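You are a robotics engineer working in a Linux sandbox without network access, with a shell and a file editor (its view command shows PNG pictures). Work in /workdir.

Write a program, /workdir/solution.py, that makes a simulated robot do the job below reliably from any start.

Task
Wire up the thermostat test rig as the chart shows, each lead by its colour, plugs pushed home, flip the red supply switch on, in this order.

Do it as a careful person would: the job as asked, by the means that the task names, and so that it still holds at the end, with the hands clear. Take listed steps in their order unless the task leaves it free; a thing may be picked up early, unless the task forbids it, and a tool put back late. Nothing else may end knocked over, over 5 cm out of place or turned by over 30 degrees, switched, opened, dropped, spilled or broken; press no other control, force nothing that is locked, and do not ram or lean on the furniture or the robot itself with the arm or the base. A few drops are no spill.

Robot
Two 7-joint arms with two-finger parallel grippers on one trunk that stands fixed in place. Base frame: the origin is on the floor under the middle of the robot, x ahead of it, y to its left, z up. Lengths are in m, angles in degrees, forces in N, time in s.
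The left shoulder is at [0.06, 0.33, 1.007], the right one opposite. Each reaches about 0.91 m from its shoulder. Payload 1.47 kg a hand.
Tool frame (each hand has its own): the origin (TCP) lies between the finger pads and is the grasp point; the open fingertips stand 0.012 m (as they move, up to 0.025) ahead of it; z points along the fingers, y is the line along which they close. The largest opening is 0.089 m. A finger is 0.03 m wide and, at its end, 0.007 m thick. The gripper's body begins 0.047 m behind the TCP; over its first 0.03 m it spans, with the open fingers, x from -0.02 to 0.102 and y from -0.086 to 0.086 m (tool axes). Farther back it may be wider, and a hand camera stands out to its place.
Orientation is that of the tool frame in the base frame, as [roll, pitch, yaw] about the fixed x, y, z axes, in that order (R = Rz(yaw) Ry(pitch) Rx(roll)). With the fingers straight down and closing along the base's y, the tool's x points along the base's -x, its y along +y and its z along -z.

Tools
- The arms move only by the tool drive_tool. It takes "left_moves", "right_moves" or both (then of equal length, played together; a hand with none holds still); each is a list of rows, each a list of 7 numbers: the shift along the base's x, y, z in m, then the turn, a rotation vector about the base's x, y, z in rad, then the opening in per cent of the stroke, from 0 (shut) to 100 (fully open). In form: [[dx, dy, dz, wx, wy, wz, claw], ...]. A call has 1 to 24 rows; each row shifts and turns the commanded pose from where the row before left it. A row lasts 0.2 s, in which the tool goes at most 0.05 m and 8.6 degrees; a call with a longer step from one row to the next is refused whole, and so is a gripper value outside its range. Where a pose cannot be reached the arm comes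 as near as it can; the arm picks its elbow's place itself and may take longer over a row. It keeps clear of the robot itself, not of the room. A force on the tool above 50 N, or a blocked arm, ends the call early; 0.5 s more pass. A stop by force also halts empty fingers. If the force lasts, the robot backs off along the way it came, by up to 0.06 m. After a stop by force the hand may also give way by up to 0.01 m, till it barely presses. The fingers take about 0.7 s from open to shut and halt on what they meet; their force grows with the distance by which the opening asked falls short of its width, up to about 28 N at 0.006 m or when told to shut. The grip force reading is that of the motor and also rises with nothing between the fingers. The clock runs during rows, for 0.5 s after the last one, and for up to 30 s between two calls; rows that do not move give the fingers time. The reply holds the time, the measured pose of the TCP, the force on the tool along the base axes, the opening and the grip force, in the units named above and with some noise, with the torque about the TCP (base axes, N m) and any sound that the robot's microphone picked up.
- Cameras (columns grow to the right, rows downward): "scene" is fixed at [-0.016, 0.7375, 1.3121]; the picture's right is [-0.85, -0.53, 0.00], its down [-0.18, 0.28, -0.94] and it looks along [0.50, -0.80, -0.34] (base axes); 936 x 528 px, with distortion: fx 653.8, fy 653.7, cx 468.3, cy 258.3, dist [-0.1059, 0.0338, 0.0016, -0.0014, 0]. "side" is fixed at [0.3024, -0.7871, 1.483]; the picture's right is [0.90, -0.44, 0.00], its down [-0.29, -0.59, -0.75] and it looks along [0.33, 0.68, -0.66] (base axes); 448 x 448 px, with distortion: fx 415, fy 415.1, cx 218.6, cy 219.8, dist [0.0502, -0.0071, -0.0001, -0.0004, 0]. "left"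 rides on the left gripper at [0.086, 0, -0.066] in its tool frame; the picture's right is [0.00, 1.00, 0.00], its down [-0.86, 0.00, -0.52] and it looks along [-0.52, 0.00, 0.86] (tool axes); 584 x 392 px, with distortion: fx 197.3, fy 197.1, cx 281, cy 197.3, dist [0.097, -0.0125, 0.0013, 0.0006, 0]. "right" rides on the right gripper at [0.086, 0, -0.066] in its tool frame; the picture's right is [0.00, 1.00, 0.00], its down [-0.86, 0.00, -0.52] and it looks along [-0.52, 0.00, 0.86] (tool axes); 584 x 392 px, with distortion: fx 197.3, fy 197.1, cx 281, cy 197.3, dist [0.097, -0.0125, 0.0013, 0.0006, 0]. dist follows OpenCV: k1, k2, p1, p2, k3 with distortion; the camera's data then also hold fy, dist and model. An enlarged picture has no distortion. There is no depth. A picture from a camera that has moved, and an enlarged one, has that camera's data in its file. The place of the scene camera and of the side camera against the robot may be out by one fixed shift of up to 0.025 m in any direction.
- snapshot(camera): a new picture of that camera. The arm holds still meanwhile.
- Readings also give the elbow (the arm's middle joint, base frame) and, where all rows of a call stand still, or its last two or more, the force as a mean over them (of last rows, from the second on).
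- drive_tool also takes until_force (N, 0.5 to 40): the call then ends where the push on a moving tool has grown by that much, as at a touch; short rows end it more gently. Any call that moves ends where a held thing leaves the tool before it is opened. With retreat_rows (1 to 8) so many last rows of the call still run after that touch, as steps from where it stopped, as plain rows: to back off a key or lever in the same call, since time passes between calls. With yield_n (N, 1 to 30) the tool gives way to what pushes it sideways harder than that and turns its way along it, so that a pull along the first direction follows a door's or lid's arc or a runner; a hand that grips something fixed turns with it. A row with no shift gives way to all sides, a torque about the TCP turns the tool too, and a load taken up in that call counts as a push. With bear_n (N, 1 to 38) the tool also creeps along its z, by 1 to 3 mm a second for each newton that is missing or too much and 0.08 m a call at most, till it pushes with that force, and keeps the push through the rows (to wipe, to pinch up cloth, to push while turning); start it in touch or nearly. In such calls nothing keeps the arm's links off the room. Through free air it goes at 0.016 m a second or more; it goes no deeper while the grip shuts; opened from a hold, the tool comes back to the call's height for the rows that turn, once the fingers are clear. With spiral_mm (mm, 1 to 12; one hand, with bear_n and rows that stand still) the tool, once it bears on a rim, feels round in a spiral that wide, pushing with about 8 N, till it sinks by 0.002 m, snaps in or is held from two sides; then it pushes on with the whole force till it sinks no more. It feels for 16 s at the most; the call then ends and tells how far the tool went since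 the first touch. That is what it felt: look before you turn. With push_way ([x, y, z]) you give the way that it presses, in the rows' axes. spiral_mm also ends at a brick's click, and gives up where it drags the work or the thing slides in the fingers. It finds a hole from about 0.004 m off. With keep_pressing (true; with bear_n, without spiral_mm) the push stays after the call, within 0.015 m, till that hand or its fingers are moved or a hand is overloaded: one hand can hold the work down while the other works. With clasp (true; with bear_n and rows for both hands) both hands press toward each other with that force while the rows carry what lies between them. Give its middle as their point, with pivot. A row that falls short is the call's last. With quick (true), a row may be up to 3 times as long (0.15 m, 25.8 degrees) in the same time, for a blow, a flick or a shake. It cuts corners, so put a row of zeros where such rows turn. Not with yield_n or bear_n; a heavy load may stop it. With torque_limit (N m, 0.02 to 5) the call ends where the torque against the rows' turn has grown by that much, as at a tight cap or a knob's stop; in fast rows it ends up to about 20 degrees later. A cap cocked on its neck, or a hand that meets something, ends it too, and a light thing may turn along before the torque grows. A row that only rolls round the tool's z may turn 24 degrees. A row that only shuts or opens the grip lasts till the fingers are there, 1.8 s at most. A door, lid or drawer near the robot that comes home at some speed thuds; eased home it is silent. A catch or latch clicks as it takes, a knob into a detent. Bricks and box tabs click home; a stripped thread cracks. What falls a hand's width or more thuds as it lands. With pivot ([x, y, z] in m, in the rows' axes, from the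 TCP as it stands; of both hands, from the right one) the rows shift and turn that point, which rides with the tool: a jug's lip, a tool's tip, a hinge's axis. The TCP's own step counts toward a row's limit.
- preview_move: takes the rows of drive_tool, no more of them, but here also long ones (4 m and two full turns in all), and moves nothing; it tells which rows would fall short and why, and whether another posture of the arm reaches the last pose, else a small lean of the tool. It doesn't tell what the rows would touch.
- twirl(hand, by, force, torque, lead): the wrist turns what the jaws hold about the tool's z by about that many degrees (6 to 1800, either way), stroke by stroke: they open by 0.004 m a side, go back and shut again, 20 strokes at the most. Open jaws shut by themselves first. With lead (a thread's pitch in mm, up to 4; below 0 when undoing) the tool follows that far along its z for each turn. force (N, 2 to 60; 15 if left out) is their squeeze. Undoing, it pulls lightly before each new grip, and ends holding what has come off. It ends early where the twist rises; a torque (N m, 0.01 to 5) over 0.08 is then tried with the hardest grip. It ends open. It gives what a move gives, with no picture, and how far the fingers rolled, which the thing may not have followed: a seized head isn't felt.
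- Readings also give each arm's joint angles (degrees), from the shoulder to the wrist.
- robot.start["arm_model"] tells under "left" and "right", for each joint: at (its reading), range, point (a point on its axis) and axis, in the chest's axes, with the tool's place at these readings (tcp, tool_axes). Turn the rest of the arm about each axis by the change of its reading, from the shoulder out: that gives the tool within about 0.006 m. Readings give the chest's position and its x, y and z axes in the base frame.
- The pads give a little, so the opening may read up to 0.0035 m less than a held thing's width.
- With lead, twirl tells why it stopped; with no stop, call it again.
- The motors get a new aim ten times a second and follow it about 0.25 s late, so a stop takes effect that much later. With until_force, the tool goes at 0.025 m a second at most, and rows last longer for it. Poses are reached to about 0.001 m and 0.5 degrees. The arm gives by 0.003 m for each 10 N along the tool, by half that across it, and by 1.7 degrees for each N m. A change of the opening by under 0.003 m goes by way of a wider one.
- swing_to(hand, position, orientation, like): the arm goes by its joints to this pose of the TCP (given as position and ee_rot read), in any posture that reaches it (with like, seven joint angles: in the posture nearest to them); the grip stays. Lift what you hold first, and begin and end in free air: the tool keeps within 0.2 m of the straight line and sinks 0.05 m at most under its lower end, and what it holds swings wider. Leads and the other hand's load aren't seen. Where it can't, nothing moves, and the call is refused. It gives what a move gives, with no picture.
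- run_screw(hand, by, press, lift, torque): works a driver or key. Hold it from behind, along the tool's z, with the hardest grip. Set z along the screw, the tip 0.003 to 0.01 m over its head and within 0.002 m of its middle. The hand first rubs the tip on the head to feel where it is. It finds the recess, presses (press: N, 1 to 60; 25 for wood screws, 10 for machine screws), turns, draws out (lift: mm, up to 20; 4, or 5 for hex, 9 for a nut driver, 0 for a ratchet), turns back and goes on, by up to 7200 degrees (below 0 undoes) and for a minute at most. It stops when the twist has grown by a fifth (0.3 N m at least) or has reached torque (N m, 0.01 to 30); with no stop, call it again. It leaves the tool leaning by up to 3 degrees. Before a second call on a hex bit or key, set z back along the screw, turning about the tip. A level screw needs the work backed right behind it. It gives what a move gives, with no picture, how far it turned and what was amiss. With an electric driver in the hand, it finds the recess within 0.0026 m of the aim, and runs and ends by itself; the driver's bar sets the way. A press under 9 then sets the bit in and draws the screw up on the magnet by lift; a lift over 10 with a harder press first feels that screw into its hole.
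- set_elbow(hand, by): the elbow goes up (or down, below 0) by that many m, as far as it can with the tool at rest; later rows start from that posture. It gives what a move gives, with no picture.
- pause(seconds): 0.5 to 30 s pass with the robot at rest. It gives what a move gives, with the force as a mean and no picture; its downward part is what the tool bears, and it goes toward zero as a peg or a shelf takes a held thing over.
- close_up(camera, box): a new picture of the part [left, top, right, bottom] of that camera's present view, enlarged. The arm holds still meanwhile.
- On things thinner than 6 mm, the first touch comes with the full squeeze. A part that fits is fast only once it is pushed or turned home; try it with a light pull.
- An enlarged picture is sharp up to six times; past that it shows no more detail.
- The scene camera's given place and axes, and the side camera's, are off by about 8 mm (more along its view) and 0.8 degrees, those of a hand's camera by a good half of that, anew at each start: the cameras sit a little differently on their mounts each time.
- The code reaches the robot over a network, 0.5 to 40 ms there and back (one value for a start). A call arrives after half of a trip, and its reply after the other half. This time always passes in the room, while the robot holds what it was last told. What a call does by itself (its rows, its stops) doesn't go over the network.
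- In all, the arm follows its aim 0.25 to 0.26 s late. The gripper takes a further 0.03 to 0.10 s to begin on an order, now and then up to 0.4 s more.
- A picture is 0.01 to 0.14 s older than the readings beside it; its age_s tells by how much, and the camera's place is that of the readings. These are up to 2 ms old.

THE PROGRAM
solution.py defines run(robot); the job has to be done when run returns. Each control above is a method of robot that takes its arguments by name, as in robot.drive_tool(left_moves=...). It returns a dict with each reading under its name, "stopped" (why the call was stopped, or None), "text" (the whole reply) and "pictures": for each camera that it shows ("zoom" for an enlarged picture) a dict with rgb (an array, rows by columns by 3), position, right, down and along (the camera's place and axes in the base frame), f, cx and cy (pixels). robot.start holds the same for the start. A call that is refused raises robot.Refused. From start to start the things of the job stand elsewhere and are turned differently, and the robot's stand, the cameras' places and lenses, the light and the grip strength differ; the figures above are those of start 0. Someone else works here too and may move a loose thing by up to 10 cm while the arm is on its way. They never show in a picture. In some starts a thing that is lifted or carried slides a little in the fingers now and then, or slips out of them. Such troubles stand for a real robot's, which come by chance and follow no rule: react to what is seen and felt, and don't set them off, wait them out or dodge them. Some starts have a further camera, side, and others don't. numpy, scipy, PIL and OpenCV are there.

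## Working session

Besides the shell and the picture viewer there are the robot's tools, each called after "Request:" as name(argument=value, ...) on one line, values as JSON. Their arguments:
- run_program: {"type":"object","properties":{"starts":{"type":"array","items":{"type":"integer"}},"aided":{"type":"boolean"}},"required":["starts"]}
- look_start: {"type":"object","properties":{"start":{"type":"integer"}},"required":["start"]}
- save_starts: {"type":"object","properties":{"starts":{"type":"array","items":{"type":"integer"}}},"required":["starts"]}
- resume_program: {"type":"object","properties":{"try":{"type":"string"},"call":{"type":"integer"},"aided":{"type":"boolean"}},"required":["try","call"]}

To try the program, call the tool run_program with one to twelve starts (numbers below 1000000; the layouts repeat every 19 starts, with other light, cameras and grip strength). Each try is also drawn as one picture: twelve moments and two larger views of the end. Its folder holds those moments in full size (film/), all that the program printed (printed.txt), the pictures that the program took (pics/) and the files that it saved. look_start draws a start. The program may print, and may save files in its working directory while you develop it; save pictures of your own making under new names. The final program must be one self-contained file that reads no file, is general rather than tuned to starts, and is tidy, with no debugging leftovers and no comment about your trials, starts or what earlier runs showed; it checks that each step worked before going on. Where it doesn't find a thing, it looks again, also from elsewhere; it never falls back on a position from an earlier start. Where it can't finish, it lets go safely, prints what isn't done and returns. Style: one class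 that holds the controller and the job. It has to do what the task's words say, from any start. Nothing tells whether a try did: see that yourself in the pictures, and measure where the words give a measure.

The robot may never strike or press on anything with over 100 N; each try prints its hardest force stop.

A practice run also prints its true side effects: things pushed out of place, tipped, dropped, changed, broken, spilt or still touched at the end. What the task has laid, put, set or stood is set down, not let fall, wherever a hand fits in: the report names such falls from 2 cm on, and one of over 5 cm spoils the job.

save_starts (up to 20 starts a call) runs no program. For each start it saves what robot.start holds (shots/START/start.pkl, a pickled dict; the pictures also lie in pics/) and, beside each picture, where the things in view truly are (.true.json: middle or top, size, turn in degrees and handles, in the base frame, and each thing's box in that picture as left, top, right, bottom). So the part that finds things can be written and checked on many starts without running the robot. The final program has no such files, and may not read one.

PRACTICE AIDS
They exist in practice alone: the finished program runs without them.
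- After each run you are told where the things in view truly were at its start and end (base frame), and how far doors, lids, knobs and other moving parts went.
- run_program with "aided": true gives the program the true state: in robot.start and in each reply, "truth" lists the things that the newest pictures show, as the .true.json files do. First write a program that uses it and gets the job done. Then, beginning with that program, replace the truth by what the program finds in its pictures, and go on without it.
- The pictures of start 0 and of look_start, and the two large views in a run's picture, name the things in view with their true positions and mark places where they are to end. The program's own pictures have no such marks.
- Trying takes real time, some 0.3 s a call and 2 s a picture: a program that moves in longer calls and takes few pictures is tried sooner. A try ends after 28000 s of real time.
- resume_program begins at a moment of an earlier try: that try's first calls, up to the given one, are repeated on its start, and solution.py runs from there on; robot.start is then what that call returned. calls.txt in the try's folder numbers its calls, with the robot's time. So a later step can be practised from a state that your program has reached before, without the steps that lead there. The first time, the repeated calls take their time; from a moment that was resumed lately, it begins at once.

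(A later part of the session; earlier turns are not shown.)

```bash
cd /workdir; sed -n 1000,1490p core.py
```

```text
        if not 0.0095 < self.width(hand) < 0.0148:
            self.note(f"the fingers shut on {1000 * self.width(hand):.1f} mm, which is not a plug alone")
            self.set_gap(hand, grip.gap)
            return None
        pose = self.pose(hand)
        seen.axes = turn(pose[3], seen.rise, pose[5])
        held = self.in_hand(seen, pose)
        held.centre[1] = 0.0
        return held

    def lead_along(self, hand, *waypoints):
        """Takes a lead through the waypoints. Returns whether it got through.

        A lead that pulls twice at the same place is caught; the hand then gives it slack.
        """
        poses, stop = np.array(self.steps(self.pose(hand), waypoints, 0.005, 3.0)), -np.inf
        first = 1
        while self.move(hand, *poses[first:], step=0.007, swing=4.0, until_force=TUG):
            if self.width(hand) < 0.001:
                return False
            here = np.argmin(length((poses - self.pose(hand)) * [1, 1, 1, 0.001, 0.001, 0.001]))
            if here < stop + 5:
                self.note("the lead is caught")
                self.move(hand, *poses[max(here - 8, min(here, 4)):here + 1][::-1])
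                return False
            stop, first = here, max(here - 2, min(here + 1, 2))
            self.move(hand, poses[first])
        return True

    def carry(self, hand, held, centre):
        """Carries the held plug to just over or before a point. Returns whether it got there; else the hand is empty."""
        way = self.way_to_place(held, self.pose(hand), centre)
        arrived = self.lead_along(hand, *way[:-1])
        if self.width(hand) < 0.009:
            self.note(f"the {held.colour} plug slipped out of the fingers")
            self.let_go(hand)
            return False
        if not arrived:
            self.caught.add(held.colour)
            self.lower(hand)
        return arrived

    def lower(self, hand, gap=0.019):
        """Lowers what the hand holds till it, or the fingers, touch the table, and lets go."""
        pose = self.pose(hand)
        tips = pose[:3] + grid([-FINGER, FINGER], [-0.018, 0.018], [TIP]).reshape(-1, 3) @ tool_axes(pose).T
        low = shifted(pose, z=TABLE_Z + 0.001 - tips[:, 2].min())
        if pose[2] < low[2] + 0.02 or not self.move(hand, shifted(low, z=0.016), step=0.004, until_force=4):
            self.move(hand, low, step=0.0015, until_force=4)
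        self.let_go(hand, gap)

    def let_go(self, hand, gap=0.019):
        """Opens the fingers a little and takes them up and away."""
        self.set_gap(hand, gap)
        self.move(hand, shifted(raised(self.pose(hand), 0.024), x=-0.004), step=0.008)

    def lay_down(self, hand, held, places):
        """Lays the held plug on the first of the places that the hand reaches, else where the hand is."""
        self.note(f"laying the {held.colour} plug down for a new grip")
        place = next((p for p in places if self.reaches(hand, self.way_to_place(held, self.pose(hand), p))), None)
        if place is None or self.carry(hand, held, place):
            self.lower(hand)

    # ---------------------------------------------------------------- bringing a plug into the open

    def dragged(self, chain, targets):
        """Where the first point of a chain ends up when its last point is drawn straight to each target."""
        links = length(np.diff(chain, axis=0))
        chains = np.repeat(chain[None], len(targets), axis=0)
        for share in np.linspace(0, 1, 17)[1:]:
            chains[:, -1] = chain[-1] + share * (targets - chain[-1])
            for i in reversed(range(len(links))):
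                chains[:, i] = chains[:, i + 1] + links[i] * unit(chains[:, i] - chains[:, i + 1])
        return chains[:, 0]

    def keeps_aside(self, tether, pulls):
        """Whether each pull on a tether's first point leaves all of it to one side; else it curls round a finger."""
        points, ways = tether[1:] - tether[0], unit(pulls)
        along, aside = points @ ways.T, points @ (ways[:, ::-1] * [-1, 1]).T
        passed = along < length(pulls) + 0.02
        return ~(passed & (aside * np.sign(aside[-1]) < 0.3 * along - 0.015)).any(axis=0)

    def cable_spots(self, end):
        """The points of a lead's line at which its cable can be gripped: their number, heading and a cost."""
        for i in range(25, len(end.line) - 25, 5):
            spot, chord = end.line[i], end.line[i + 8] - end.line[i - 8]
            if (spot[2] > TABLE_Z + 0.014 or length(chord) < 0.029 or 0.002 * i < end.snare + 0.02
                    or end.shown[i - 3:i + 4].mean() < 0.5 or outside(spot, WORK_AREA) > 0.045
                    or any(length(spot[:2] - place) < 0.025 for place in self.barred)):
                continue
            strands = np.vstack([*end.strands, end.line[:i - 25], end.line[i + 25:]])
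            off_points, off_strands = (np.abs((points - spot) @ turn(bearing(chord)))[:, :2].max(axis=1)
                                       for points in (end.clutter, strands))
            under_fingers = np.sum(off_points < FINGER + 0.002) / 25.0 + 2.5 * (off_strands < FINGER + 0.003).any()
            yield i, bearing(chord), under_fingers

    def draws(self, end):
        """Ways to bring a lead's end into the open, the best first.

        Each has the spot at which the cable is taken, its heading there, the goal to which it is drawn, the apex
        of the way there and the turn by which the fingers stay in the middle of its bend.
        """
        line, found = end.line[:, :2].copy(), []
        edge = np.flatnonzero(outside(line[:130], TABLE) > 0.003).max(initial=0) * (end.plug is None)
        line[:edge] = line[edge] + np.outer(np.arange(edge, 0, -1), 0.002 * unit(line[edge] - line[edge + 10]))
        targets = grid(*(np.linspace(*WORK_AREA[:, i], count) for i, count in enumerate((9, 30))), [0])
        targets = targets.reshape(-1, 3)[:, :2]
        high = end.clutter[end.clutter[:, 2] > TABLE_Z + 0.03][::8, :2]
        links, tethers = length(np.diff(end.line, axis=0)), line[-1] - targets
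        for i, heading, spot_cost in self.cable_spots(end):
            spot, along = line[i], turn(heading)[:2, 0]
            pulls, slack = targets - spot, links[i:].sum() - length(tethers)
            usable = (unit(pulls) @ along > 0.1) & (length(pulls) > 0.03) & self.keeps_aside(line[i::5], pulls)
            if end.tied:  # the cable needs room to turn back to its socket
                usable &= (slack > 0.025 + 0.02 * length(unit(tethers) - along)) & (length(tethers) > 0.09)
            if not usable.any():
                continue
            goals, pulls = targets[usable], pulls[usable]
            plugs = self.dragged(line[i % 10:i + 1:10], goals)
            share = np.clip((high - spot) @ pulls.T / length(pulls) ** 2, 0, 1)
            in_way = (length(high[:, None] - spot - share[..., None] * pulls) < 0.02).any(axis=0)
            astray = np.maximum(self.astray(end.socket, plugs), 0)
            cost = (spot_cost + crowding(end.clutter, plugs, 0.023) / 60.0 + crowding(end.clutter, goals, 0.025) / 200.0
                    + 6.0 * in_way + 3.0 * length(pulls) + 100 * outside(plugs, WORK_AREA) + 30 * astray * (end.snare > 0)
                    + 80 * np.maximum(end.snare + 0.04 - length(plugs - line[0]), 0) + 6.0 * slack[usable] * end.tied)
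            goal = goals[cost.argmin()]
            apex = np.array([*(7 * spot + goal) / 8, 0.02])
            if edge:  # an end that hangs off the table is hoisted over its edge
                apex[:2] = WORK_AREA[1, 0] - 0.01, (goal[1] + 2 * (line[-1, 1] if end.tied else spot[1])) / 3
                headroom = (links[i:].sum() - 0.02) ** 2 - length(apex[:2] - line[-1]) ** 2 * end.tied
                apex[2] = np.sqrt(np.clip(headroom, 0.02 ** 2, 0.16 ** 2))
            middle = bearing(unit(line[-1] - goal) + unit(goal - line[i - 20]))
            found.append(Record(cost=cost.min(), spot=spot, heading=heading, goal=goal, apex=apex,
                                turn=wrap(middle - heading)))
        return sorted(found, key=lambda draw: draw.cost)

    def onto_cable(self, hand, colour, grasp):
        """A grasp shifted sideways onto the cable that the hand sees below it."""
        spot, axes = np.array([*grasp[:2], TABLE_Z + CABLE / 2]), turn(grasp[3])
        view, across = self.look(hand, spot, 130), np.arange(-0.025, 0.0251, 0.0005)
        strip = sample(view, likeness(view.rgb, colour), spot + grid(np.linspace(-0.006, 0.006, 7), across, [0]) @ axes.T)
        profile = np.nan_to_num(strip).mean(axis=0)
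        ridge = gaussian_filter1d(profile, 3) - gaussian_filter1d(profile, 12)
        return shifted(grasp, *axes[:, 1] * across[np.argmax(ridge * (1 - (across / 0.028) ** 2))])

    def shed(self, hand, origin):
        """Takes the open fingers up and, tips first, back toward where a draw began: a bend that clings drops off."""
        pose = self.pose(hand)
        way = origin - pose[:2]
        step = way * min(0.5, 0.07 / length(way))
        ahead, aside = unit(way) @ turn(pose[3])[:2, :2]
        for tilt in (40, 25, 0):
            tipped = np.array([*(pose[:2] + step), 0.055, pose[3], tilt * ahead, tilt * aside])
            if self.clearance(tipped, self.gap[hand]) > 0.01 and self.reaches(hand, [tipped]):
                self.move(hand, shifted(pose, *step / 4, 0.045 - pose[2]), tipped, shifted(tipped, z=0.03),
                          step=0.012, swing=5.0)
                return

    def draw(self, hand, colour, way):
        """Grips a cable and draws it along a way: a pose high up, the grasp, the apex and where it is laid down."""
        high, grasp, apex, drawn = way
        self.note(f"drawing the {colour} lead into the open with the {hand} hand")
        self.gap[hand] = CABLE_GAP
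        if not self.approach(hand, high):
            return False
        grasp = self.onto_cable(hand, colour, grasp)
        if self.clearance(grasp, CABLE_GAP) < 0.001 or not self.close_on(hand, grasp):
            return False
        if not 0.001 < self.width(hand) < 0.007:
            self.let_go(hand)
            return False
        through = self.lead_along(hand, raised(grasp, 0.012), apex, raised(drawn, 0.04))
        self.lower(hand, 0.028)
        self.shed(hand, grasp[:2])
        return through

    def draw_out(self, end):
        """Takes a lead by its cable and draws its end into the open. Returns whether there was a way to try."""
        for draw in self.draws(end)[:10] if end.line is not None else ():
            for hand in sorted(HANDS, key=lambda hand: -HANDS[hand] * (draw.spot[1] + draw.goal[1] + 0.04)):
                yaw = HANDS[hand] * ((HANDS[hand] * (draw.heading + draw.turn / 2) + 15) % 180 - 15) - draw.turn / 2
                grasp = np.array([*draw.spot, TABLE_Z + TIP + 0.0006, yaw, 0.0, 0.0])
                apex = np.array([*draw.apex, yaw + draw.turn / 8, 0.0, 0.0])
                drawn = np.array([*draw.goal, grasp[2], yaw + draw.turn, 0.0, 0.0])
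                high = np.array([min(grasp[0], -0.08), grasp[1], 0.08, *grasp[3:]])
                if min(self.clearance(grasp, CABLE_GAP), self.clearance(drawn, 0.028)) > 0.003 and self.reaches(
                        hand, [high, grasp, apex, raised(drawn, 0.04), drawn]):
                    if self.draw(hand, self.colour[end.socket], (high, grasp, apex, drawn)):
                        self.caught.discard(self.colour[end.socket])
                    else:
                        self.barred.append(draw.spot)
                    return True
        return False

    def touch_pose(self, plug, hand, lean):
        """The pose at which the shut fingers, leaning away from the rig, rest on a plug with their outer edge."""
        side = HANDS[hand]
        pose = np.array([min(plug.centre[0], -0.0155), plug.centre[1], LYING_Z, 90.0 * side, 0.0, -lean * side])
        return shifted(pose, *(np.array([0.0, 0.0, BODY[2]]) - tool_axes(pose) @ [0.0, 0.007 * side, TIP]))

    def sweep(self, plug):
        """Slides a plug away from the rig under the fingertips. Returns whether there was a way to try."""
        for lean, hand in product((25, 32, 40), sorted(HANDS, key=lambda hand: -HANDS[hand] * plug.centre[1])):
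            touch = self.touch_pose(plug, hand, lean)
            way = [*self.way_to_grasp(touch), touch, shifted(touch, x=-0.025)]
            if min(self.clearance(touch, 0.0), self.clearance(way[1], 0.02)) > 0.002 and self.reaches(hand, way):
                self.note(f"sliding the {plug.colour} plug away from the rig with the {hand} hand")
                self.gap[hand] = 0.02
                seen = self.examine(hand, plug, touch)
                if seen:
                    touch = self.touch_pose(seen, hand, lean)
                    self.set_gap(hand, 0.0)
                    self.move(hand, shifted(raised(touch, 0.015), x=-0.002), shifted(touch, z=0.004), step=0.008)
                    self.settle(hand, shifted(touch, z=0.004))
                    self.move(hand, shifted(touch, z=-0.009), step=0.0007, until_force=3)
                    pose = self.pose(hand)
                    self.move(hand, pose, pose, shifted(pose, x=-0.025), step=0.002, bear_n=3, push_way=[0, 0, -1])
                    self.move(hand, raised(self.pose(hand), 0.03), step=0.01)
                return True
        return False

    # ---------------------------------------------------------------- plugging in

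    def check_hold(self, hand, held):
        """Looks at the plug in the fingers. Returns the view and how it sits, or None if it has slid too far."""
        pose = self.pose(hand)
        guess = self.at_pose(held, pose)
        view = self.look(hand, guess.centre + 0.008 * guess.axes[:, 0], 130)
        seen = self.search_plug(guess, [view], [0.002, 0.001, 0.0015, 4, 4, 0.7], 1)
        slide = length(seen.centre - guess.centre)
        tilt = np.degrees(length(seen.axes[:, 0] - guess.axes[:, 0]))
        if slide > 0.0045 or tilt > 10 or seen.support < 0.25:
            self.note(f"the {held.colour} plug has slid in the fingers")
            return view, None
        return view, self.in_hand(seen, pose) if slide > 0.0015 and seen.end_support > 0.5 else held

    def push(self, hand, distance, force):
        """Pushes the held plug toward the rig, then takes the load off. Returns whether it snapped home."""
        self.move(hand, shifted(self.pose(hand), x=distance), step=max(0.0012, distance / 23), until_force=force)
        snapped = self.heard("snap")
        load = -self.state[f"{hand}_ft_force"][0]
        if load > 4:
            self.move(hand, shifted(self.pose(hand), x=-(load - 2) / 2500))
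        return snapped

    def is_crossed(self, plug, view):
        """Whether the view shows a lead of another colour across the pin of a plug."""
        ahead = plug.centre + grid(np.arange(0.018, 0.044, 0.001), [-0.003, 0, 0.003], [0.003]) @ plug.axes.T
        return any((sample(view, likeness(view.rgb, ink), ahead) > 0.6).all(axis=1).any()
                   for ink in INKS if ink != plug.colour)

    def come_over(self, hand, ready):
        """Backs the held plug, nose down, off a cable on its pin, and brings it down before its socket from above."""
        self.note("taking the plug over what is in its way")
        back, near = shifted(ready, x=-0.08) - [0, 0, 0, 0, 20, 0], shifted(ready, x=0.010)
        self.lead_along(hand, back, shifted(back, z=0.055), shifted(near, z=0.055), near)

    def insert(self, hand, held, socket):
        """Feeds the plug, held before its socket, into it. Returns False if it is still held and not in."""
        pin, yaw = PIN[held.colour], 360.0 * round(self.pose(hand)[3] / 360.0)
        for attempt, rise in enumerate((0.0, 0.0, 0.002, -0.002)):
            ready = self.holding_pose(held, self.before(socket), yaw)
            self.move(hand, ready, step=0.008)
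            self.settle(hand, ready)
            view, held = self.check_hold(hand, held)
            if held is None or not self.is_at(hand, ready):
                return False
            if attempt % 2 == 0 and self.is_crossed(self.at_pose(held, ready), view):
                self.come_over(hand, ready)
                continue
            mouth = self.find_rings(view, [socket], 0.003).get(socket, np.array([0.0, SOCKET_Y[socket], 0.0]))
            start = self.holding_pose(held, mouth + [-BODY[0] - pin - 0.003, 0, rise], yaw)
            self.move(hand, start, step=0.008)
            self.settle(hand, start)
            snapped = self.push(hand, pin + 0.013, 15)
            entered = self.at_pose(held, self.pose(hand)).centre[0] + BODY[0] + pin > 0.0035
            if entered and not snapped and self.width(hand) > 0.009:
                snapped = self.push(hand, 0.012, 22)
            if snapped:
                self.home.add(socket)
            if snapped or entered or self.width(hand) < 0.009:
                return True
            self.move(hand, shifted(self.pose(hand), x=-0.012), step=0.006)
        return False

    def plug_in(self, hand, held, socket, places):
        """Lets go of the held plug in its socket or, failing that, on one of the places. Returns whether it is in."""
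        if not self.insert(hand, held, socket):
            self.lay_down(hand, held, places)
            return False
        self.let_go(hand)
        return True

    def seating_view(self, socket):
        return self.eye_pose(np.array([-0.13, SOCKET_Y[socket], 0.145]), 0.0, 15.0)

    def seating(self, hand, socket):
        """Looks at a socket from above and notes whether it has a plug, fully in. Returns that plug, or None."""
        guess = Record(colour=self.colour[socket], centre=np.array([-BODY[0], SOCKET_Y[socket], 0.0]), axes=np.eye(3))
        pose = self.seating_view(socket)
        pose[3] = 360.0 * round(self.pose(hand)[3] / 360.0)
        self.move(hand, pose)
        plug = self.search_plug(guess, [self.look(hand, guess.centre, 100)], [0.004, 0.001, 0.0002, 10, 0.5, 2], 2)
        present = plug.support > 0.4 and abs(plug.centre[1] - guess.centre[1]) < 0.003
        _, depth = self.seat.setdefault(socket, (hand, plug.centre[0]))
        stands_out = plug.centre[0] < max(guess.centre[0] - SEATED, depth - CREEP) and plug.end_support > 0.4
        (self.filled.add if present else self.filled.discard)(socket)
        if not present or stands_out or socket not in self.home:
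            self.home.discard(socket)
            del self.seat[socket]
        return plug if present else None

    def press_home(self, hand, plug, socket):
        """Grips a plug that sits in its socket anew, farther back, and pushes it home."""
        grasps = (self.grasp_pose(plug, Record(pitch=pitch, gap=0.019, lift=0.001, lean=0, nose=0.008))
                  for pitch in (8, 18, 28))
        grasp = next((g for g in grasps if self.reaches(hand, [raised(g, 0.04), g, shifted(g, x=0.02)])), None)
        if grasp is None:
            return
        self.note(f"pressing the plug in {socket} home")
        self.gap[hand] = 0.019
        if self.move(hand, raised(grasp, 0.04)) or not self.close_on(hand, grasp):
            return
        standoff = -BODY[0] - plug.centre[0]
        if self.width(hand) < 0.009:
            self.let_go(hand)
        elif self.push(hand, standoff + 0.013, 22) or standoff < SEATED:
            self.home.add(socket)
            self.let_go(hand)
        else:
            self.replug(hand, self.in_hand(plug, grasp), socket)

    def replug(self, hand, held, socket):
        """Pulls out the held plug, which something keeps from going home, and plugs it in anew."""
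        self.note(f"the plug in {socket} does not go home")
        ready = self.holding_pose(held, self.before(socket), 360.0 * round(self.pose(hand)[3] / 360.0))
        if self.move(hand, shifted(self.pose(hand), x=-0.022), step=0.002, until_force=22):
            self.let_go(hand)
            return
        self.come_over(hand, ready)
        self.plug_in(hand, held, socket, [np.array([-0.09, SOCKET_Y[socket], LYING_Z])])

    def inspect(self, socket):
        """Looks at a socket, with the hand that filled it or the nearer one, and presses its plug home if need be."""
        nearer = "left" if SOCKET_Y[socket] + self.rig[1] > 0 else "right"
        hand = self.seat[socket][0] if socket in self.seat else nearer
        self.make_room(hand)
        if self.pose(hand)[2] > 0.14 or abs(self.pose(hand)[3]) > 30:
            self.travel(hand, shifted(self.seating_view(socket), x=-0.09, z=0.05))
        plug = self.seating(hand, socket)
        if plug is None:
            self.note(f"there is no plug in {socket}")
        elif socket not in self.home:
            self.press_home(hand, plug, socket)
            self.seating(hand, socket)

    def next_end(self, socket):
        """The end that is meant for a socket, or first the loose end of a plugged lead that lies across it."""
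        leads = self.survey("left" if self.side(socket) > 0 else "right", self.tries[socket])
        end = self.free_end(leads, socket)
        across = [self.free_end(leads, other) for other in end.uppermost if self.tries[other] < 4]
        return next((other for other in across if not other.snare), end)

    def work_on(self, end):
        """Does the next thing that brings a socket its plug: plugging it in, or first making that possible."""
        socket, colour, tries = end.socket, self.colour[end.socket], self.tries[end.socket]
        if end.plug is None:
            self.note(f"the {colour} plug for {socket} is not in sight")
            if tries > 0:
                self.draw_out(end)
            return
        # Fingers that lean far tend to ride over the plug as they shut.
        grips = [grip for grip in self.grips(end.plug) if abs(grip.lean) <= (18 if tries < 6 else 21)]
        free = [grip for grip in grips if grip.hindrance < 2.0 + 0.5 * tries]
        balked = length(self.balked.pop(socket, np.inf) - end.plug.centre) < 0.012
        if not grips and tries % 2 and self.sweep(end.plug):
            return
        snared = colour in self.caught or (end.snare > 0 and tries < 5)
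        if (not free or balked or snared) and self.draw_out(end):
            return
        self.caught.discard(colour)
        grips, places = free or grips[:4], self.resting_places(end)
        planned = self.plan(end.plug, [grip for grip in grips if grip.firm], self.before(socket), 0.045)
        direct = planned is not None
        for place in places:
            planned = planned or self.plan(end.plug, grips, place, 0.0)
        if planned is None:
            self.note(f"no hand reaches the {colour} plug")
            if not (end.plug.centre[0] > WORK_AREA[1, 0] and self.sweep(end.plug)):
                self.draw_out(end)
            return
        hand, grip = planned
        self.note(f"taking the {colour} plug for {socket} with the {hand} hand")
        held = self.take(hand, end.plug, grip)
        if held is None:
            self.balked[socket] = end.plug.centre
        elif not direct or self.width(hand) > 0.0131:
            self.lay_down(hand, held, places)
        elif self.carry(hand, held, self.before(socket)) and self.plug_in(hand, held, socket, places):
            self.seating(hand, socket)
            if socket in self.home:
                self.note(f"the {colour} plug is home in {socket}")

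    def wire_up(self):
        """Fills all sockets, and looks them over till none needs more work. Returns whether all plugs are home."""
        for _ in range(55):
            waiting = [socket for socket in ORDER if socket not in self.home]
            if not waiting:
                seats = dict(self.seat)
                for socket in sorted(SOCKET_Y, key=lambda socket: seats[socket][0]):
                    self.inspect(socket)
                if self.seat == seats:
                    break
                continue
            socket = min(waiting, key=lambda socket: self.tries[socket] // 8)
            if self.tries[socket] >= 16:
                break
            if socket in self.filled:
                self.inspect(socket)
            else:
                end = self.next_end(socket)
                socket = end.socket
                self.work_on(end)
            self.tries[socket] += 1
        return len(self.home) == len(SOCKET_Y)

    # ---------------------------------------------------------------- the switch

    def lamp_lit(self, view):
        """Whether the supply's lamp, a dark spot on its lid while off, is brighter than the lid."""
        span = np.linspace(-0.008, 0.008, 33)
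        lid = np.nan_to_num(sample(view, view.rgb[..., 1].copy(), LAMP + grid(span, span, [0])))
        return cv2.blur(lid, (7, 7))[9:-9, 9:-9].min() > 0.8 * np.median(lid) > 0

    def switch_on(self):
        """Presses the rocker's far half down with the shut fingers, till its lamp is lit."""
        for hand, pitch in (("left", 24), ("left", 36), ("right", 24), ("left", 45), ("right", 40)):
            press = np.array([*(ROCKER_ON - turn(0.0, pitch) @ DOWN @ [FINGER, 0, TIP]), 0.0, pitch, 0.0])
            lookout = self.aimed_pose(ROCKER_ON, 0.19, 15.0 * HANDS[hand], pitch - 6)
            self.make_room(hand)
            self.travel(hand, shifted(lookout, x=-0.08, z=0.03))
            if not self.reaches(hand, [lookout, shifted(press, z=0.03), shifted(press, z=-0.008)]):
                continue
            self.gap[hand] = 0.0
            self.move(hand, lookout, shifted(press, z=0.03), rest=2)
            self.move(hand, shifted(press, z=0.007), step=0.01)
            self.settle(hand, shifted(press, z=0.007))
            self.move(hand, shifted(press, z=-0.007), step=0.001, until_force=7)
            self.move(hand, shifted(press, z=0.03), step=0.015)
            self.gap[hand] = STROKE
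            self.move(hand, lookout)
            if self.lamp_lit(self.look(hand, LAMP, 110)):
                self.switched_on = True
                self.note("the supply is switched on")
                return

    # ---------------------------------------------------------------- the job

    def finish(self):
        """Lays down what a hand still holds, takes both hands clear and tells what is not done."""
        for hand in HANDS if self.rig.any() else ():
            try:
                if self.gap[hand] == 0.0 and self.width(hand) > 0.002:
                    self.lower(hand)
                self.park(hand)
            except self.robot.Refused as refusal:
                self.note(f"the {hand} hand could not be parked: {refusal}")
        for socket in ORDER:
            if socket not in self.home:
                self.note(f"not done: no plug is home in {socket}")
        if not self.switched_on:
            self.note("not done: the supply is not switched on")

    def run(self):
        try:
            self.find_rig()
            self.calibrate()
            self.read_chart()
            if self.wire_up():
                self.switch_on()
        except (RuntimeError, self.robot.Refused) as error:
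            self.note(f"stopping: {error}")
        finally:
            self.finish()


def run(robot):
    RigWirer(robot).run()
```

```bash
cd /workdir; cat devtail.py; cat lg.sh; cat mk.py; cat ed.py
```

```text
import pickle as _pk, sys as _sys, traceback as _tb, time as _tm
def _mm(v): return np.round(np.asarray(v) * 1e3, 1)
class Dev(RigWirer):
    n = 0
    calls = 0
    def look(self, hand, at=None, span=None):
        v = super().look(hand, at, span); Dev.n += 1
        tag = f"v{Dev.n:03d}_{_sys._getframe(1).f_code.co_name.strip('<>').replace('listcomp', 'survey')}"
        d = dict(vars(v)); d['rgb'] = np.clip(np.round(v.rgb * self.tint[hand]), 0, 255).astype(np.uint8)
        d.update(tint=self.tint[hand], pose=self.pose(hand), filled=set(self.filled), at=at)
        _pk.dump(d, open(tag + '.pkl', 'wb')); v.tag = tag
        return v
    def search_plug(self, guess, views, *a, **k):
        p = super().search_plug(guess, views, *a, **k)
        who = _sys._getframe(1).f_code.co_name
        print(f"     {views[-1].tag} {p.colour} at {_mm(p.centre)} shift {_mm(guess.axes.T @ (p.centre - guess.centre))} turn "
              f"{Rotation.from_matrix(guess.axes.T @ p.axes).as_rotvec(degrees=True).round(1)} rise {p.rise:.1f} sup {p.support:.2f} {p.end_support:.2f}")
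        for v in views:
            _pk.dump(dict(guess={x: getattr(guess, x) for x in ('colour', 'centre', 'axes')}, fit={x: getattr(p, x) for x in ('colour', 'centre', 'axes')},
                          views=[v.tag for v in views]), open(v.tag + '.fit', 'wb'))
        return p
    def call(self, control, **a):
        r = super().call(control, **a)
        if control not in ("snapshot", "close_up", "pause"):
            extra = [l for l in r['text'].split('\n') if l and not l.startswith(('time', 'left_', 'right_', 'chest', 'left joints', 'right joints'))]
            text = ' | '.join(extra).replace('; the commanded pose is now the measured one', '').replace('the force on the tool changed by as much as was asked', 'FORCE')
            if extra and not (control == 'swing_to' and len(text) < 0): print('      >>', r.get('time'), _sys._getframe(2).f_code.co_name, text[:260])
        return r
    def calibrate(self):
        super().calibrate(); print('    rig', self.rig.round(4), [(h, _mm(m[:3]), np.degrees(m[3:]).round(2)) for h, m in self.mount.items()], 'pics', Dev.n)
        _pk.dump((self.rig, self.mount, self.tint), open('cal.pk', 'wb'))
    def onto_cable(self, hand, colour, grasp):
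        g = super().onto_cable(hand, colour, grasp); print('    cable shift', _mm((g - grasp)[:2])); return g
    def survey(self, hand, attempt):
        leads = super().survey(hand, attempt)
        print(f"  survey v{Dev.n - 1:03d} t={self.state['time']} try {attempt}: " + '; '.join(f"{c[0]} L{0 if l.line is None else 2 * len(l.line)} " + ' '.join(f"({p.centre[0]*1e3:.0f},{p.centre[1]*1e3:.0f},{p.heading:.0f})" for p in l.plugs if p) for c, l in leads.items()))
        return leads
    def free_end(self, leads, socket):
        return super().free_end(leads, socket)
    def work_on(self, e):
        print('    end for', e.socket, 'snare', round(e.snare, 3), e.uppermost, 'plug', e.plug and (_mm(e.plug.centre[:2]), round(e.plug.score, 2), round(e.plug.support, 2))); super().work_on(e)
    def grips(self, plug):
        g = super().grips(plug)
        if _sys._getframe(1).f_code.co_name == 'work_on': print('    grips', len(g), 'least hindrance', min([round(x.hindrance, 2) for x in g], default=None))
        return g
    def plan(self, plug, grips, centre, onward):
        p = super().plan(plug, grips, centre, onward)
        print('    plan to', _mm(centre), p and (p[0], {k: round(float(v), 3) for k, v in vars(p[1]).items() if k != 'pose'}, 'yaw', round(p[1].pose[3]))); return p
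    def draws(self, end):
        d = super().draws(end); print('    draws', len(d), [(_mm(x.spot), round(x.heading), _mm(x.goal), round(x.turn), round(x.cost, 1)) for x in d[:2]]); return d
    def close_on(self, hand, grasp):
        r = super().close_on(hand, grasp); print('    closed', r, 'width', self.width(hand), 'off', _mm((self.pose(hand) - grasp)[:3]), (self.pose(hand) - grasp)[3:].round(1), 'F', self.state[hand + '_ft_force'], 'grip', self.state[hand + '_grip_force']); return r
    def find_rings(self, view, sockets, within):
        r = super().find_rings(view, sockets, within)
        if len(sockets) == 1: print('    mouth', [_mm(v - [0, SOCKET_Y[k], 0]) for k, v in r.items()])
        return r
    def push(self, hand, distance, force):
        a = self.pose(hand); r = super().push(hand, distance, force)
        print('    push', r, 'went', _mm((self.pose(hand) - a)[:3]), 'F', self.state[hand + '_ft_force'], 'w', self.width(hand), 'j', np.round(self.state[hand + '_joint angles'])); return r
    def lower(self, hand, gap=0.019):
        print('    lower from', _mm(self.pose(hand)[:3]), 'w', self.width(hand), 'F', self.state[hand + '_ft_force']); super().lower(hand, gap)
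    def shed(self, hand, origin):
        super().shed(hand, origin); print('    shed', self.pose(hand)[3:].round()); self.released(hand)
    def released(self, hand):
        pose = self.pose(hand)
        if pose[2] < 0.04: self.move(hand, raised(pose, 0.04 - pose[2]))
        self.look(hand)


def run(robot):
    np.set_printoptions(suppress=True, linewidth=200, legacy='1.25')
    d = Dev(robot)
    try:
        if 'RESUME' in globals():
            pics = {h: d.call('snapshot', camera=h)['pictures'][h] for h in HANDS}
            d.call('pause', seconds=0.5); robot.start.update(d.state); robot.start['pictures'] = pics
            d.rig, d.mount = np.array(RESUME['rig']), {h: np.array(RESUME[h]) for h in HANDS}
            d.colour = {s: c for row, c in zip(CHART_ROWS, ["red", "white", "orange", "blue", "green"]) for s in row}
            d.filled, d.home = set(RESUME['filled']), set(RESUME['filled'])
            d.seat = {s: ('left' if SOCKET_Y[s] + d.rig[1] > 0 else 'right', -0.015) for s in d.home}
            d.find_rig = d.calibrate = d.read_chart = lambda: None
            exec(RESUME.get('code', ''), {**globals(), 'd': d})
        d.run()
    except Exception:
        print(_tb.format_exc())
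    print(' ' * 2500)
    print('RESULT home', len(d.home), 'switch', d.switched_on, 'tries', list(d.tries[s] for s in ORDER), 'pics', Dev.n)
#!/bin/bash
# condensed log
grep -v '^ *$' runs/$1*/printed.txt | sed 's/array//g; s/ *| *stops so far[^|]*//; s/; the commanded pose now lies on the row.s line, as far along as the tool got//; s/thermostat/th/g' | grep -v 'stops so far' | grep -vE "${2:-mouth|chart}" | cut -c1-${3:-170}
# mk.py RUN VIEWNUM [code]: solution.py that resumes after that picture
import sys, glob, pickle, os, numpy as np
from show import load
run,n=sys.argv[1],int(sys.argv[2]); d=glob.glob(f'runs/{run}')[0]
v=load(glob.glob(f'{d}/v{n:03d}_*.pkl')[0])
if os.path.exists(d+'/cal.pk'): rig,m,_=pickle.load(open(d+'/cal.pk','rb')); c=dict(rig=rig,**m)
else: c=pickle.load(open('cal009.pkl','rb'))[run]
R={k:x.tolist() for k,x in c.items()}; R['filled']=sorted(v.filled); R['code']=sys.argv[3] if len(sys.argv)>3 else ''
open('solution.py','w').write(open('core.py').read()+open('devtail.py').read()+f'\nRESUME = {R!r}\n')
pics=[l for l in open(d+'/calls.txt') if 'snapshot' in l or 'close_up' in l]; print(pics[n-1][:100],R['filled'])
import re
class Ed:
    def __init__(s,f='core.py'): s.f=f; s.s=open(f).read()
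    def rep(s,a,b,n=1):
        assert s.s.count(a)>=1,a
        assert n==0 or s.s.count(a)==n,(a,s.s.count(a))
        s.s=s.s.replace(a,b)
    def method(s,name,new):
        m=re.search(r'    def '+name+r'\(.*?(?=\n    def |\n    # -----|\n\ndef run)',s.s,re.S); assert m,name
        s.s=s.s[:m.start()]+new.strip('\n')+'\n'+s.s[m.end():]
    def save(s): compile(s.s,s.f,'exec'); open(s.f,'w').write(s.s)
```

```bash
cd /workdir; grep -n -A16 'def next_end' core_v7.py; X='mouth|chart|check_hold|_seating|closed True|push |FORCE|cable shift|stops so|is home|rig \[|shed|plan|_exam|grips|out of reach|lower'; ./lg.sh 027_start128 "$X" 200 | grep -v 'survey v' | head -70
```

```text
1314:    def next_end(self, socket):
1315-        """The end that is meant for a socket, or first the loose end of another plugged lead.
1316-
1317-        That is one that lies across it, or one too near the rig for a firm grip, whose cable more loops would cover.
1318-        """
1319-        leads = self.survey("left" if self.side(socket) > 0 else "right", self.tries[socket])
1320-        end = self.free_end(leads, socket)
1321-        loose = [self.free_end(leads, other) for other in ORDER
1322-                 if other not in self.filled and self.partner(other) in self.filled and self.tries[other] < 3]
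1323-        across = [other for other in loose if other.socket in end.uppermost and not other.snare]
1324-        cramped = [other for other in loose if other.plug and not any(grip.firm for grip in self.grips(other.plug))]
1325-        return [*across, *cramped, end][0]
1326-
1327-    def work_on(self, end):
1328-        """Does the next thing that brings a socket its plug: plugging it in, or first making that possible."""
1329-        socket, colour, tries = end.socket, self.colour[end.socket], self.tries[end.socket]
1330-        if end.plug is None:
    end for th ALARM snare 0.0 [] plug (([-178.6,  246.4]), 1.35, 0.95)
[  79.8 s] taking the green plug for th ALARM with the right hand
    end for th COOL snare 0.0 [] plug (([-105.2,  229.2]), 1.33, 0.94)
[ 149.2 s] taking the blue plug for th COOL with the right hand
    end for th HEAT snare 0.0 [] plug (([-60.5, 241.7]), 1.35, 1.0)
[ 208.3 s] taking the orange plug for th HEAT with the left hand
    end for HEATER snare 0.0 [] plug (([-138.1, -221.1]), 1.37, 1.0)
[ 264.6 s] taking the orange plug for HEATER with the right hand
    end for FAN snare 0.0 [] plug (([ -10.8, -344.3]), 1.25, 0.95)
    draws 20 [(([ -38.4, -307.2]), 128, ([-165.6, -310. ]), -10, 1.0), (([ -51.7, -292.1]), 135, ([-183.8, -230.7]), -33, 1.1)]
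[ 312.5 s] drawing the blue lead into the open with the right hand
    end for FAN snare 0.0 [] plug (([-141.2, -349.1]), 1.38, 0.93)
[ 353.4 s] taking the blue plug for FAN with the right hand
    end for ALARM snare 0.0 [] plug (([-201.3, -284.7]), 1.38, 0.99)
[ 400.0 s] taking the green plug for ALARM with the right hand
    end for 12 V SUPPLY snare 0.0 [] plug (([-194.9,   97.4]), 1.4, 0.96)
[ 449.1 s] taking the red plug for 12 V SUPPLY with the left hand
    end for th POWER snare 0.188 [] plug (([-144. , -167.9]), 1.39, 1.0)
    draws 7 [(([-78.2,  54.8]), 101, ([-147.5,  265. ]), -58, 12.0), (([-67.5,  26.7]), 104, ([-183.8,  265. ]), -57, 12.8)]
[ 508.9 s] drawing the red lead into the open with the left hand
      >> 522.9 lead_along stopped in row 6 (left hand): the held thing left the tool
      >> 525.1 lead_along stopped in row 6 (left hand): the held thing left the tool
[ 525.1 s] the lead is caught
    end for th POWER snare 0.18 [] plug (([-146.1, -163.7]), 1.4, 0.97)
    draws 4 [(([-81.6,  22.9]), 108, ([-201.9,  245.2]), -56, 24.1), (([-94.1,  89.1]), 74, ([-129.4,  265. ]), -39, 25.1)]
[ 548.3 s] drawing the red lead into the open with the left hand
[ 564.1 s] the lead is caught
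    end for th POWER snare 0.19 [] plug (([-150.4, -158.2]), 1.34, 0.99)
    draws 2 [(([-95.8,  75.7]), 98, ([-147.5,  225.3]), -44, 26.0), (([-90.5, 105.2]), 71, ([-129.4,  185.7]), -7, 32.4)]
[ 589.9 s] drawing the red lead into the open with the left hand
[ 600.5 s] something lies under the fingers
    closed False width 0.0155 off [ 1.1 -0.5  6.1] [ 0.3 -0.3 -0. ] F [0.0, 0.0, 1.9] grip 0.1
    end for th POWER snare 0.184 [] plug (([-150.7, -160.8]), 1.4, 1.0)
    draws 2 [(([-89.8, 112.5]), 66, ([-129.4,  185.7]), -3, 25.7), (([-93.7, 103.6]), 69, ([-129.4,  185.7]), -6, 30.4)]
[ 625.0 s] drawing the red lead into the open with the left hand
    end for th POWER snare 0.028 [] plug (([ -92.5, -103.6]), 1.1, 0.74)
    draws 23 [(([-152.9,  118.6]), 97, ([-165.6,  205.5]), -41, 4.1), (([-147.4,   99.3]), 112, ([-183.8,  185.7]), -49, 4.1)]
[ 671.0 s] drawing the red lead into the open with the left hand
    end for th POWER snare 0.0 [] plug (([-104. ,  -33.8]), 1.36, 1.0)
[ 705.8 s] taking the red plug for th POWER with the right hand
    end for PROBE snare 0.0 [] plug (([-240.4,  150.4]), 1.34, 0.96)
[ 771.6 s] taking the white plug for PROBE with the left hand
    end for th PROBE snare 0.0 [] plug (([-239. , -203.8]), 1.25, 0.9)
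[ 819.3 s] taking the white plug for th PROBE with the right hand
[ 903.3 s] pressing the plug in HEATER home
      >> 980.6 switch_on heard: click
[ 984.1 s] the supply is switched on
RESULT home 10 switch True tries [1, 1, 1, 1, 2, 1, 1, 6, 1, 1] pics 124
```

```bash
cd /workdir; X='mouth|chart|check_hold|_seating|closed True|push |FORCE|cable shift|stops so|is home|rig \[|shed|plan|_exam|grips|out of reach|lower'; ./lg.sh 027_start100 "$X" 170 | grep -v 'survey v' | head -70; echo ======; ./lg.sh 027_start147 "$X" 170 | grep -v 'survey v' | head -70
```

```text
    end for th ALARM snare 0.0 [] plug (([-138. ,  229.7]), 1.39, 0.97)
[  77.6 s] taking the green plug for th ALARM with the left hand
    end for th COOL snare 0.0 [] plug (([-193.9,  143. ]), 1.39, 0.97)
[ 131.6 s] taking the blue plug for th COOL with the left hand
    end for th HEAT snare 0.0 [] plug (([-250.2,  245.4]), 1.36, 1.0)
[ 184.4 s] taking the orange plug for th HEAT with the left hand
    end for HEATER snare 0.0 [] plug (([-153.9, -231.7]), 1.36, 0.95)
[ 241.9 s] taking the orange plug for HEATER with the right hand
    end for FAN snare 0.0 [] plug (([ -84. , -354.7]), 1.33, 0.86)
[ 288.6 s] taking the blue plug for FAN with the right hand
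    end for ALARM snare 0.0 [] plug (([ -12.6, -303.1]), 1.12, 0.86)
    draws 4 [(([ -42.3, -107.7]), 157, ([-147.5,  -91.9]), -68, 8.3), (([ -51.9, -104.7]), 166, ([-147.5,  -91.9]), -76, 8.4)]
[ 338.8 s] no hand reaches the green plug
[ 338.8 s] sliding the green plug away from the rig with the right hand
    end for ALARM snare 0.0 [] plug (([ -17.6, -306.5]), 1.38, 0.93)
[ 368.7 s] sliding the green plug away from the rig with the right hand
    end for ALARM snare 0.0 [] plug (([ -13.4, -309.6]), 1.18, 0.67)
    draws 4 [(([ -43.3, -110.6]), 156, ([-147.5,  -91.9]), -68, 8.3), (([ -53. , -107.6]), 164, ([-147.5,  -91.9]), -75, 8.5)]
[ 406.2 s] no hand reaches the green plug
[ 406.2 s] sliding the green plug away from the rig with the right hand
    end for ALARM snare 0.0 [] plug (([ -36.2, -310.6]), 1.22, 0.91)
[ 463.2 s] sliding the green plug away from the rig with the right hand
    end for ALARM snare 0.0 [] plug (([ -58.2, -314.4]), 1.26, 0.81)
[ 487.4 s] taking the green plug for ALARM with the right hand
    end for 12 V SUPPLY snare 0.0 [] plug (([-34.1, 260.7]), 1.37, 1.0)
[ 541.9 s] taking the red plug for 12 V SUPPLY with the left hand
[ 560.4 s] laying the red plug down for a new grip
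    end for 12 V SUPPLY snare 0.0 [] plug (([-80.3, 228.5]), 1.38, 0.99)
[ 582.0 s] taking the red plug for 12 V SUPPLY with the left hand
    end for th POWER snare 0.166 [] plug (([-136.3, -160.3]), 1.37, 0.95)
    draws 10 [(([-111.1,   50.6]), 98, ([-165.6,  265. ]), -57, 1.1), (([-108.6,   40.8]), 96, ([-165.6,  265. ]), -56, 1.2)]
[ 628.5 s] drawing the red lead into the open with the left hand
    end for th POWER snare 0.0 [] plug (([-191.4,   70.9]), 1.25, 1.0)
[ 673.2 s] taking the red plug for th POWER with the right hand
    end for PROBE snare 0.0 [] plug (([-208.2,  258.9]), 1.32, 0.6)
[ 722.4 s] taking the white plug for PROBE with the left hand
    end for th PROBE snare 0.212 [] plug (([-217.3, -213. ]), 1.3, 0.97)
    draws 6 [(([-157.6,   17.5]), 81, ([-111.2,  225.3]), -70, 9.7), (([-155.7,   27.4]), 74, ([-111.2,  205.5]), -59, 11.6)]
[ 781.5 s] drawing the white lead into the open with the left hand
    end for th PROBE snare 0.0 [] plug (([-190.6,  -15.3]), 1.35, 1.0)
[ 825.2 s] taking the white plug for th PROBE with the right hand
[ 863.1 s] the white plug has slid in the fingers
[ 863.1 s] laying the white plug down for a new grip
    end for th PROBE snare 0.0 [] plug (([-69.7,  35.5]), 1.37, 0.93)
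[ 878.4 s] taking the white plug for th PROBE with the right hand
[ 893.1 s] the fingers shut on 17.3 mm, which is not a plug alone
    end for th PROBE snare 0.0 [] plug (([-69.6,  32.6]), 1.34, 0.85)
    draws 20 [(([-191.1,   76.4]), 85, ([-201.9,  205.5]), -50, 0.7), (([-192.1,   56.2]), 92, ([-220. ,  185.7]), -48, 0.8)]
[ 934.2 s] drawing the white lead into the open with the left hand
    end for th PROBE snare 0.0 [] plug (([-188.5,   46. ]), 1.28, 0.68)
[ 974.9 s] taking the white plug for th PROBE with the right hand
[1074.7 s] the supply is switched on
RESULT home 10 switch True tries [1, 1, 1, 1, 1, 5, 2, 2, 1, 5] pics 133
======
    end for th ALARM snare 0.0 [] plug (([-179.4,  246.1]), 1.36, 0.92)
[  84.1 s] taking the green plug for th ALARM with the right hand
    end for th COOL snare 0.0 [] plug (([-105.9,  228.7]), 1.33, 0.89)
[ 153.7 s] taking the blue plug for th COOL with the right hand
    end for th HEAT snare 0.0 [] plug (([-60.4, 241.8]), 1.36, 0.97)
[ 214.0 s] taking the orange plug for th HEAT with the left hand
    end for HEATER snare 0.0 [] plug (([-136.2, -221.4]), 1.39, 1.0)
[ 267.8 s] taking the orange plug for HEATER with the right hand
    end for FAN snare 0.0 [] plug (([  -9. , -347.5]), 1.22, 0.93)
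    draws 19 [(([ -50.6, -295.4]), 136, ([-183.8, -230.7]), -34, 1.1), (([ -58.2, -288.7]), 136, ([-201.9, -210.9]), -37, 1.1)]
[ 312.9 s] drawing the blue lead into the open with the right hand
    end for FAN snare 0.0 [] plug (([-166. , -335.4]), 1.39, 1.0)
[ 355.0 s] taking the blue plug for FAN with the right hand
    end for ALARM snare 0.0 [] plug (([-213.7, -296.4]), 1.38, 1.0)
[ 407.8 s] taking the green plug for ALARM with the right hand
[ 423.9 s] something lies under the fingers
    closed False width 0.0176 off [0.3 0.  6.5] [ 0.   0.1 -0.3] F [-0.5, 0.7, 0.8] grip 0.1
    end for ALARM snare 0.0 [] plug (([-214.1, -296.9]), 1.39, 1.0)
    draws 24 [(([-226.7, -107.4]), 61, ([-129.4,   46.9]), -59, 1.8), (([-221.7,  -98.6]), 62, ([-129.4,   46.9]), -59, 1.9)]
[ 430.2 s] drawing the green lead into the open with the right hand
    end for ALARM snare 0.0 [] plug (([-244.2,  -89.5]), 1.39, 1.0)
[ 478.4 s] taking the green plug for ALARM with the right hand
    end for 12 V SUPPLY snare 0.0 [] plug (([-202.1,   98.1]), 1.36, 0.92)
[ 537.9 s] taking the red plug for 12 V SUPPLY with the left hand
    end for th POWER snare 0.186 [] plug (([-133.7, -170. ]), 1.34, 0.99)
    draws 7 [(([-66.1,  27.8]), 105, ([-183.8,  265. ]), -58, 13.6), (([-70.4,  36.9]), 113, ([-165.6,  265. ]), -68, 16.7)]
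[ 594.0 s] drawing the red lead into the open with the left hand
[ 611.0 s] the lead is caught
    end for th POWER snare 0.18 [] plug (([-144.9, -159. ]), 1.39, 1.0)
    draws 6 [(([-83.4, 108.6]), 71, ([-129.4,  185.7]), -6, 26.3), (([-92.7,  70.5]), 89, ([-147.5,  265. ]), -48, 26.5)]
[ 635.1 s] drawing the red lead into the open with the left hand
[ 650.9 s] the lead is caught
    end for th POWER snare 0.198 [] plug (([-149.8, -153.8]), 1.35, 0.87)
    draws 4 [(([-70.3,  53.7]), 126, ([-165.6,  265. ]), -80, 9.6), (([-76.8,  61.5]), 124, ([-147.5,  265. ]), -80, 19.6)]
[ 672.2 s] drawing the red lead into the open with the right hand
[ 687.0 s] something lies under the fingers
    closed False width 0.0147 off [ 1.1 -0.7  5. ] [ 0.1  0.3 -0.2] F [0.5, -1.3, 1.8] grip 0.4
[ 709.3 s] pressing the plug in th HEAT home
    end for th POWER snare 0.184 [] plug (([-148.9, -157.6]), 1.38, 0.97)
    draws 1 [(([-90.1,  72.9]), 96, ([-147.5,  225.3]), -41, 26.2)]
[ 724.8 s] drawing the red lead into the open with the left hand
[ 746.9 s] the lead is caught
    end for th POWER snare 0.186 [] plug (([-150.3, -151.5]), 1.34, 0.96)
    draws 0 []
[ 765.8 s] taking the red plug for th POWER with the right hand
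    end for PROBE snare 0.0 [] plug (([-240.9,  149.8]), 1.39, 0.93)
[ 820.5 s] taking the white plug for PROBE with the left hand
    end for th PROBE snare 0.0 [] plug (([-239., -204.]), 1.26, 0.92)
[ 870.7 s] taking the white plug for th PROBE with the right hand
[ 957.7 s] pressing the plug in HEATER home
[ 968.6 s] the plug in HEATER does not go home
      >> 971.3 replug heard: pop
[ 971.3 s] taking the plug over what is in its way
      >> 1063.9 switch_on heard: click
[1067.5 s] the supply is switched on
RESULT home 10 switch True tries [1, 1, 1, 1, 2, 3, 1, 5, 1, 1] pics 128
```

```bash
cd /workdir; for d in runs/02[2-7]*; do echo -n "$d L$(( ${d##*start} % 19 )) "; grep -h RESULT $d/printed.txt | cut -c1-100 || echo; done; grep -n -A2 '^ORDER' core_v7.py
```

```text
runs/022_start109 L14 RESULT home 10 switch True tries [1, 1, 1, 1, 2, 1, 1, 3, 2, 1] pics 102
runs/022_start43 L5 RESULT home 10 switch True tries [1, 1, 1, 2, 2, 1, 1, 1, 1, 6] pics 129
runs/022_start62 L5 RESULT home 10 switch True tries [1, 1, 1, 2, 2, 1, 5, 1, 2, 3] pics 125
runs/022_start66 L9 RESULT home 10 switch True tries [1, 1, 1, 1, 2, 6, 8, 1, 2, 1] pics 152
runs/022_start71 L14 RESULT home 9 switch False tries [1, 1, 1, 1, 3, 16, 1, 2, 2, 1] pics 121
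runs/022_start73 L16 RESULT home 10 switch True tries [1, 2, 1, 2, 3, 1, 2, 1, 1, 1] pics 118
runs/022_start75 L18 RESULT home 10 switch True tries [1, 4, 1, 1, 2, 1, 1, 1, 2, 1] pics 107
runs/022_start76 L0 RESULT home 10 switch True tries [1, 1, 1, 1, 2, 1, 1, 1, 5, 2] pics 113
runs/022_start78 L2 RESULT home 10 switch True tries [1, 1, 1, 4, 3, 1, 3, 1, 2, 1] pics 124
runs/022_start87 L11 RESULT home 10 switch True tries [1, 1, 1, 1, 2, 1, 1, 2, 2, 1] pics 98
runs/023_start71 L14 RESULT home 4 switch False tries [0, 0, 0, 0, 0, 0, 0, 0, 0, 0] pics 7
runs/024_start71 L14 RESULT home 4 switch False tries [0, 0, 0, 0, 0, 0, 0, 0, 0, 0] pics 9
runs/025_start100 L5 RESULT home 10 switch True tries [1, 1, 1, 2, 2, 1, 2, 1, 4, 4] pics 131
runs/025_start104 L9 RESULT home 10 switch True tries [1, 1, 1, 1, 2, 2, 2, 1, 2, 1] pics 102
runs/025_start116 L2 RESULT home 10 switch True tries [1, 1, 1, 1, 3, 1, 2, 5, 2, 1] pics 124
runs/025_start128 L14 RESULT home 9 switch False tries [1, 1, 1, 1, 2, 1, 1, 1, 16, 1] pics 152
runs/025_start147 L14 RESULT home 10 switch True tries [1, 1, 3, 1, 7, 1, 2, 3, 4, 1] pics 144
runs/025_start81 L5 RESULT home 10 switch True tries [1, 1, 1, 2, 2, 1, 4, 1, 1, 3] pics 113
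runs/025_start85 L9 RESULT home 10 switch True tries [1, 1, 1, 1, 2, 2, 1, 1, 2, 1] pics 98
runs/025_start92 L16 RESULT home 10 switch True tries [1, 1, 1, 2, 2, 1, 2, 1, 1, 1] pics 98
runs/025_start95 L0 RESULT home 10 switch True tries [1, 1, 1, 1, 2, 1, 1, 1, 2, 5] pics 124
runs/025_start97 L2 RESULT home 9 switch False tries [1, 1, 1, 1, 2, 1, 5, 1, 4, 16] pics 188
runs/026_start147 L14 RESULT home 2 switch False tries [0, 0, 0, 0, 0, 0, 0, 0, 0, 0] pics 0
runs/027_start100 L5 RESULT home 10 switch True tries [1, 1, 1, 1, 1, 5, 2, 2, 1, 5] pics 133
runs/027_start104 L9 RESULT home 10 switch True tries [1, 1, 1, 1, 2, 1, 1, 3, 2, 1] pics 114
runs/027_start116 L2 RESULT home 10 switch True tries [1, 1, 1, 1, 2, 1, 1, 4, 1, 2] pics 108
runs/027_start128 L14 RESULT home 10 switch True tries [1, 1, 1, 1, 2, 1, 1, 6, 1, 1] pics 124
runs/027_start147 L14 RESULT home 10 switch True tries [1, 1, 1, 1, 2, 3, 1, 5, 1, 1] pics 128
runs/027_start81 L5 RESULT home 10 switch True tries [1, 1, 1, 1, 1, 10, 2, 2, 1, 2] pics 138
runs/027_start85 L9 RESULT home 10 switch True tries [1, 1, 1, 1, 2, 1, 1, 2, 1, 1] pics 94
runs/027_start92 L16 RESULT home 10 switch True tries [1, 1, 1, 1, 1, 1, 2, 2, 1, 1] pics 94
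runs/027_start95 L0 RESULT home 10 switch True tries [1, 1, 1, 1, 9, 1, 1, 2, 1, 1] pics 123
runs/027_start97 L2 RESULT home 10 switch True tries [1, 1, 1, 1, 2, 1, 1, 2, 1, 2] pics 98
27:ORDER = ["thermostat ALARM", "thermostat COOL", "thermostat HEAT", "12 V SUPPLY", "thermostat POWER",
28-         "PROBE", "thermostat PROBE", "HEATER", "FAN", "ALARM"]
29-TABLE_Z = -0.046
```

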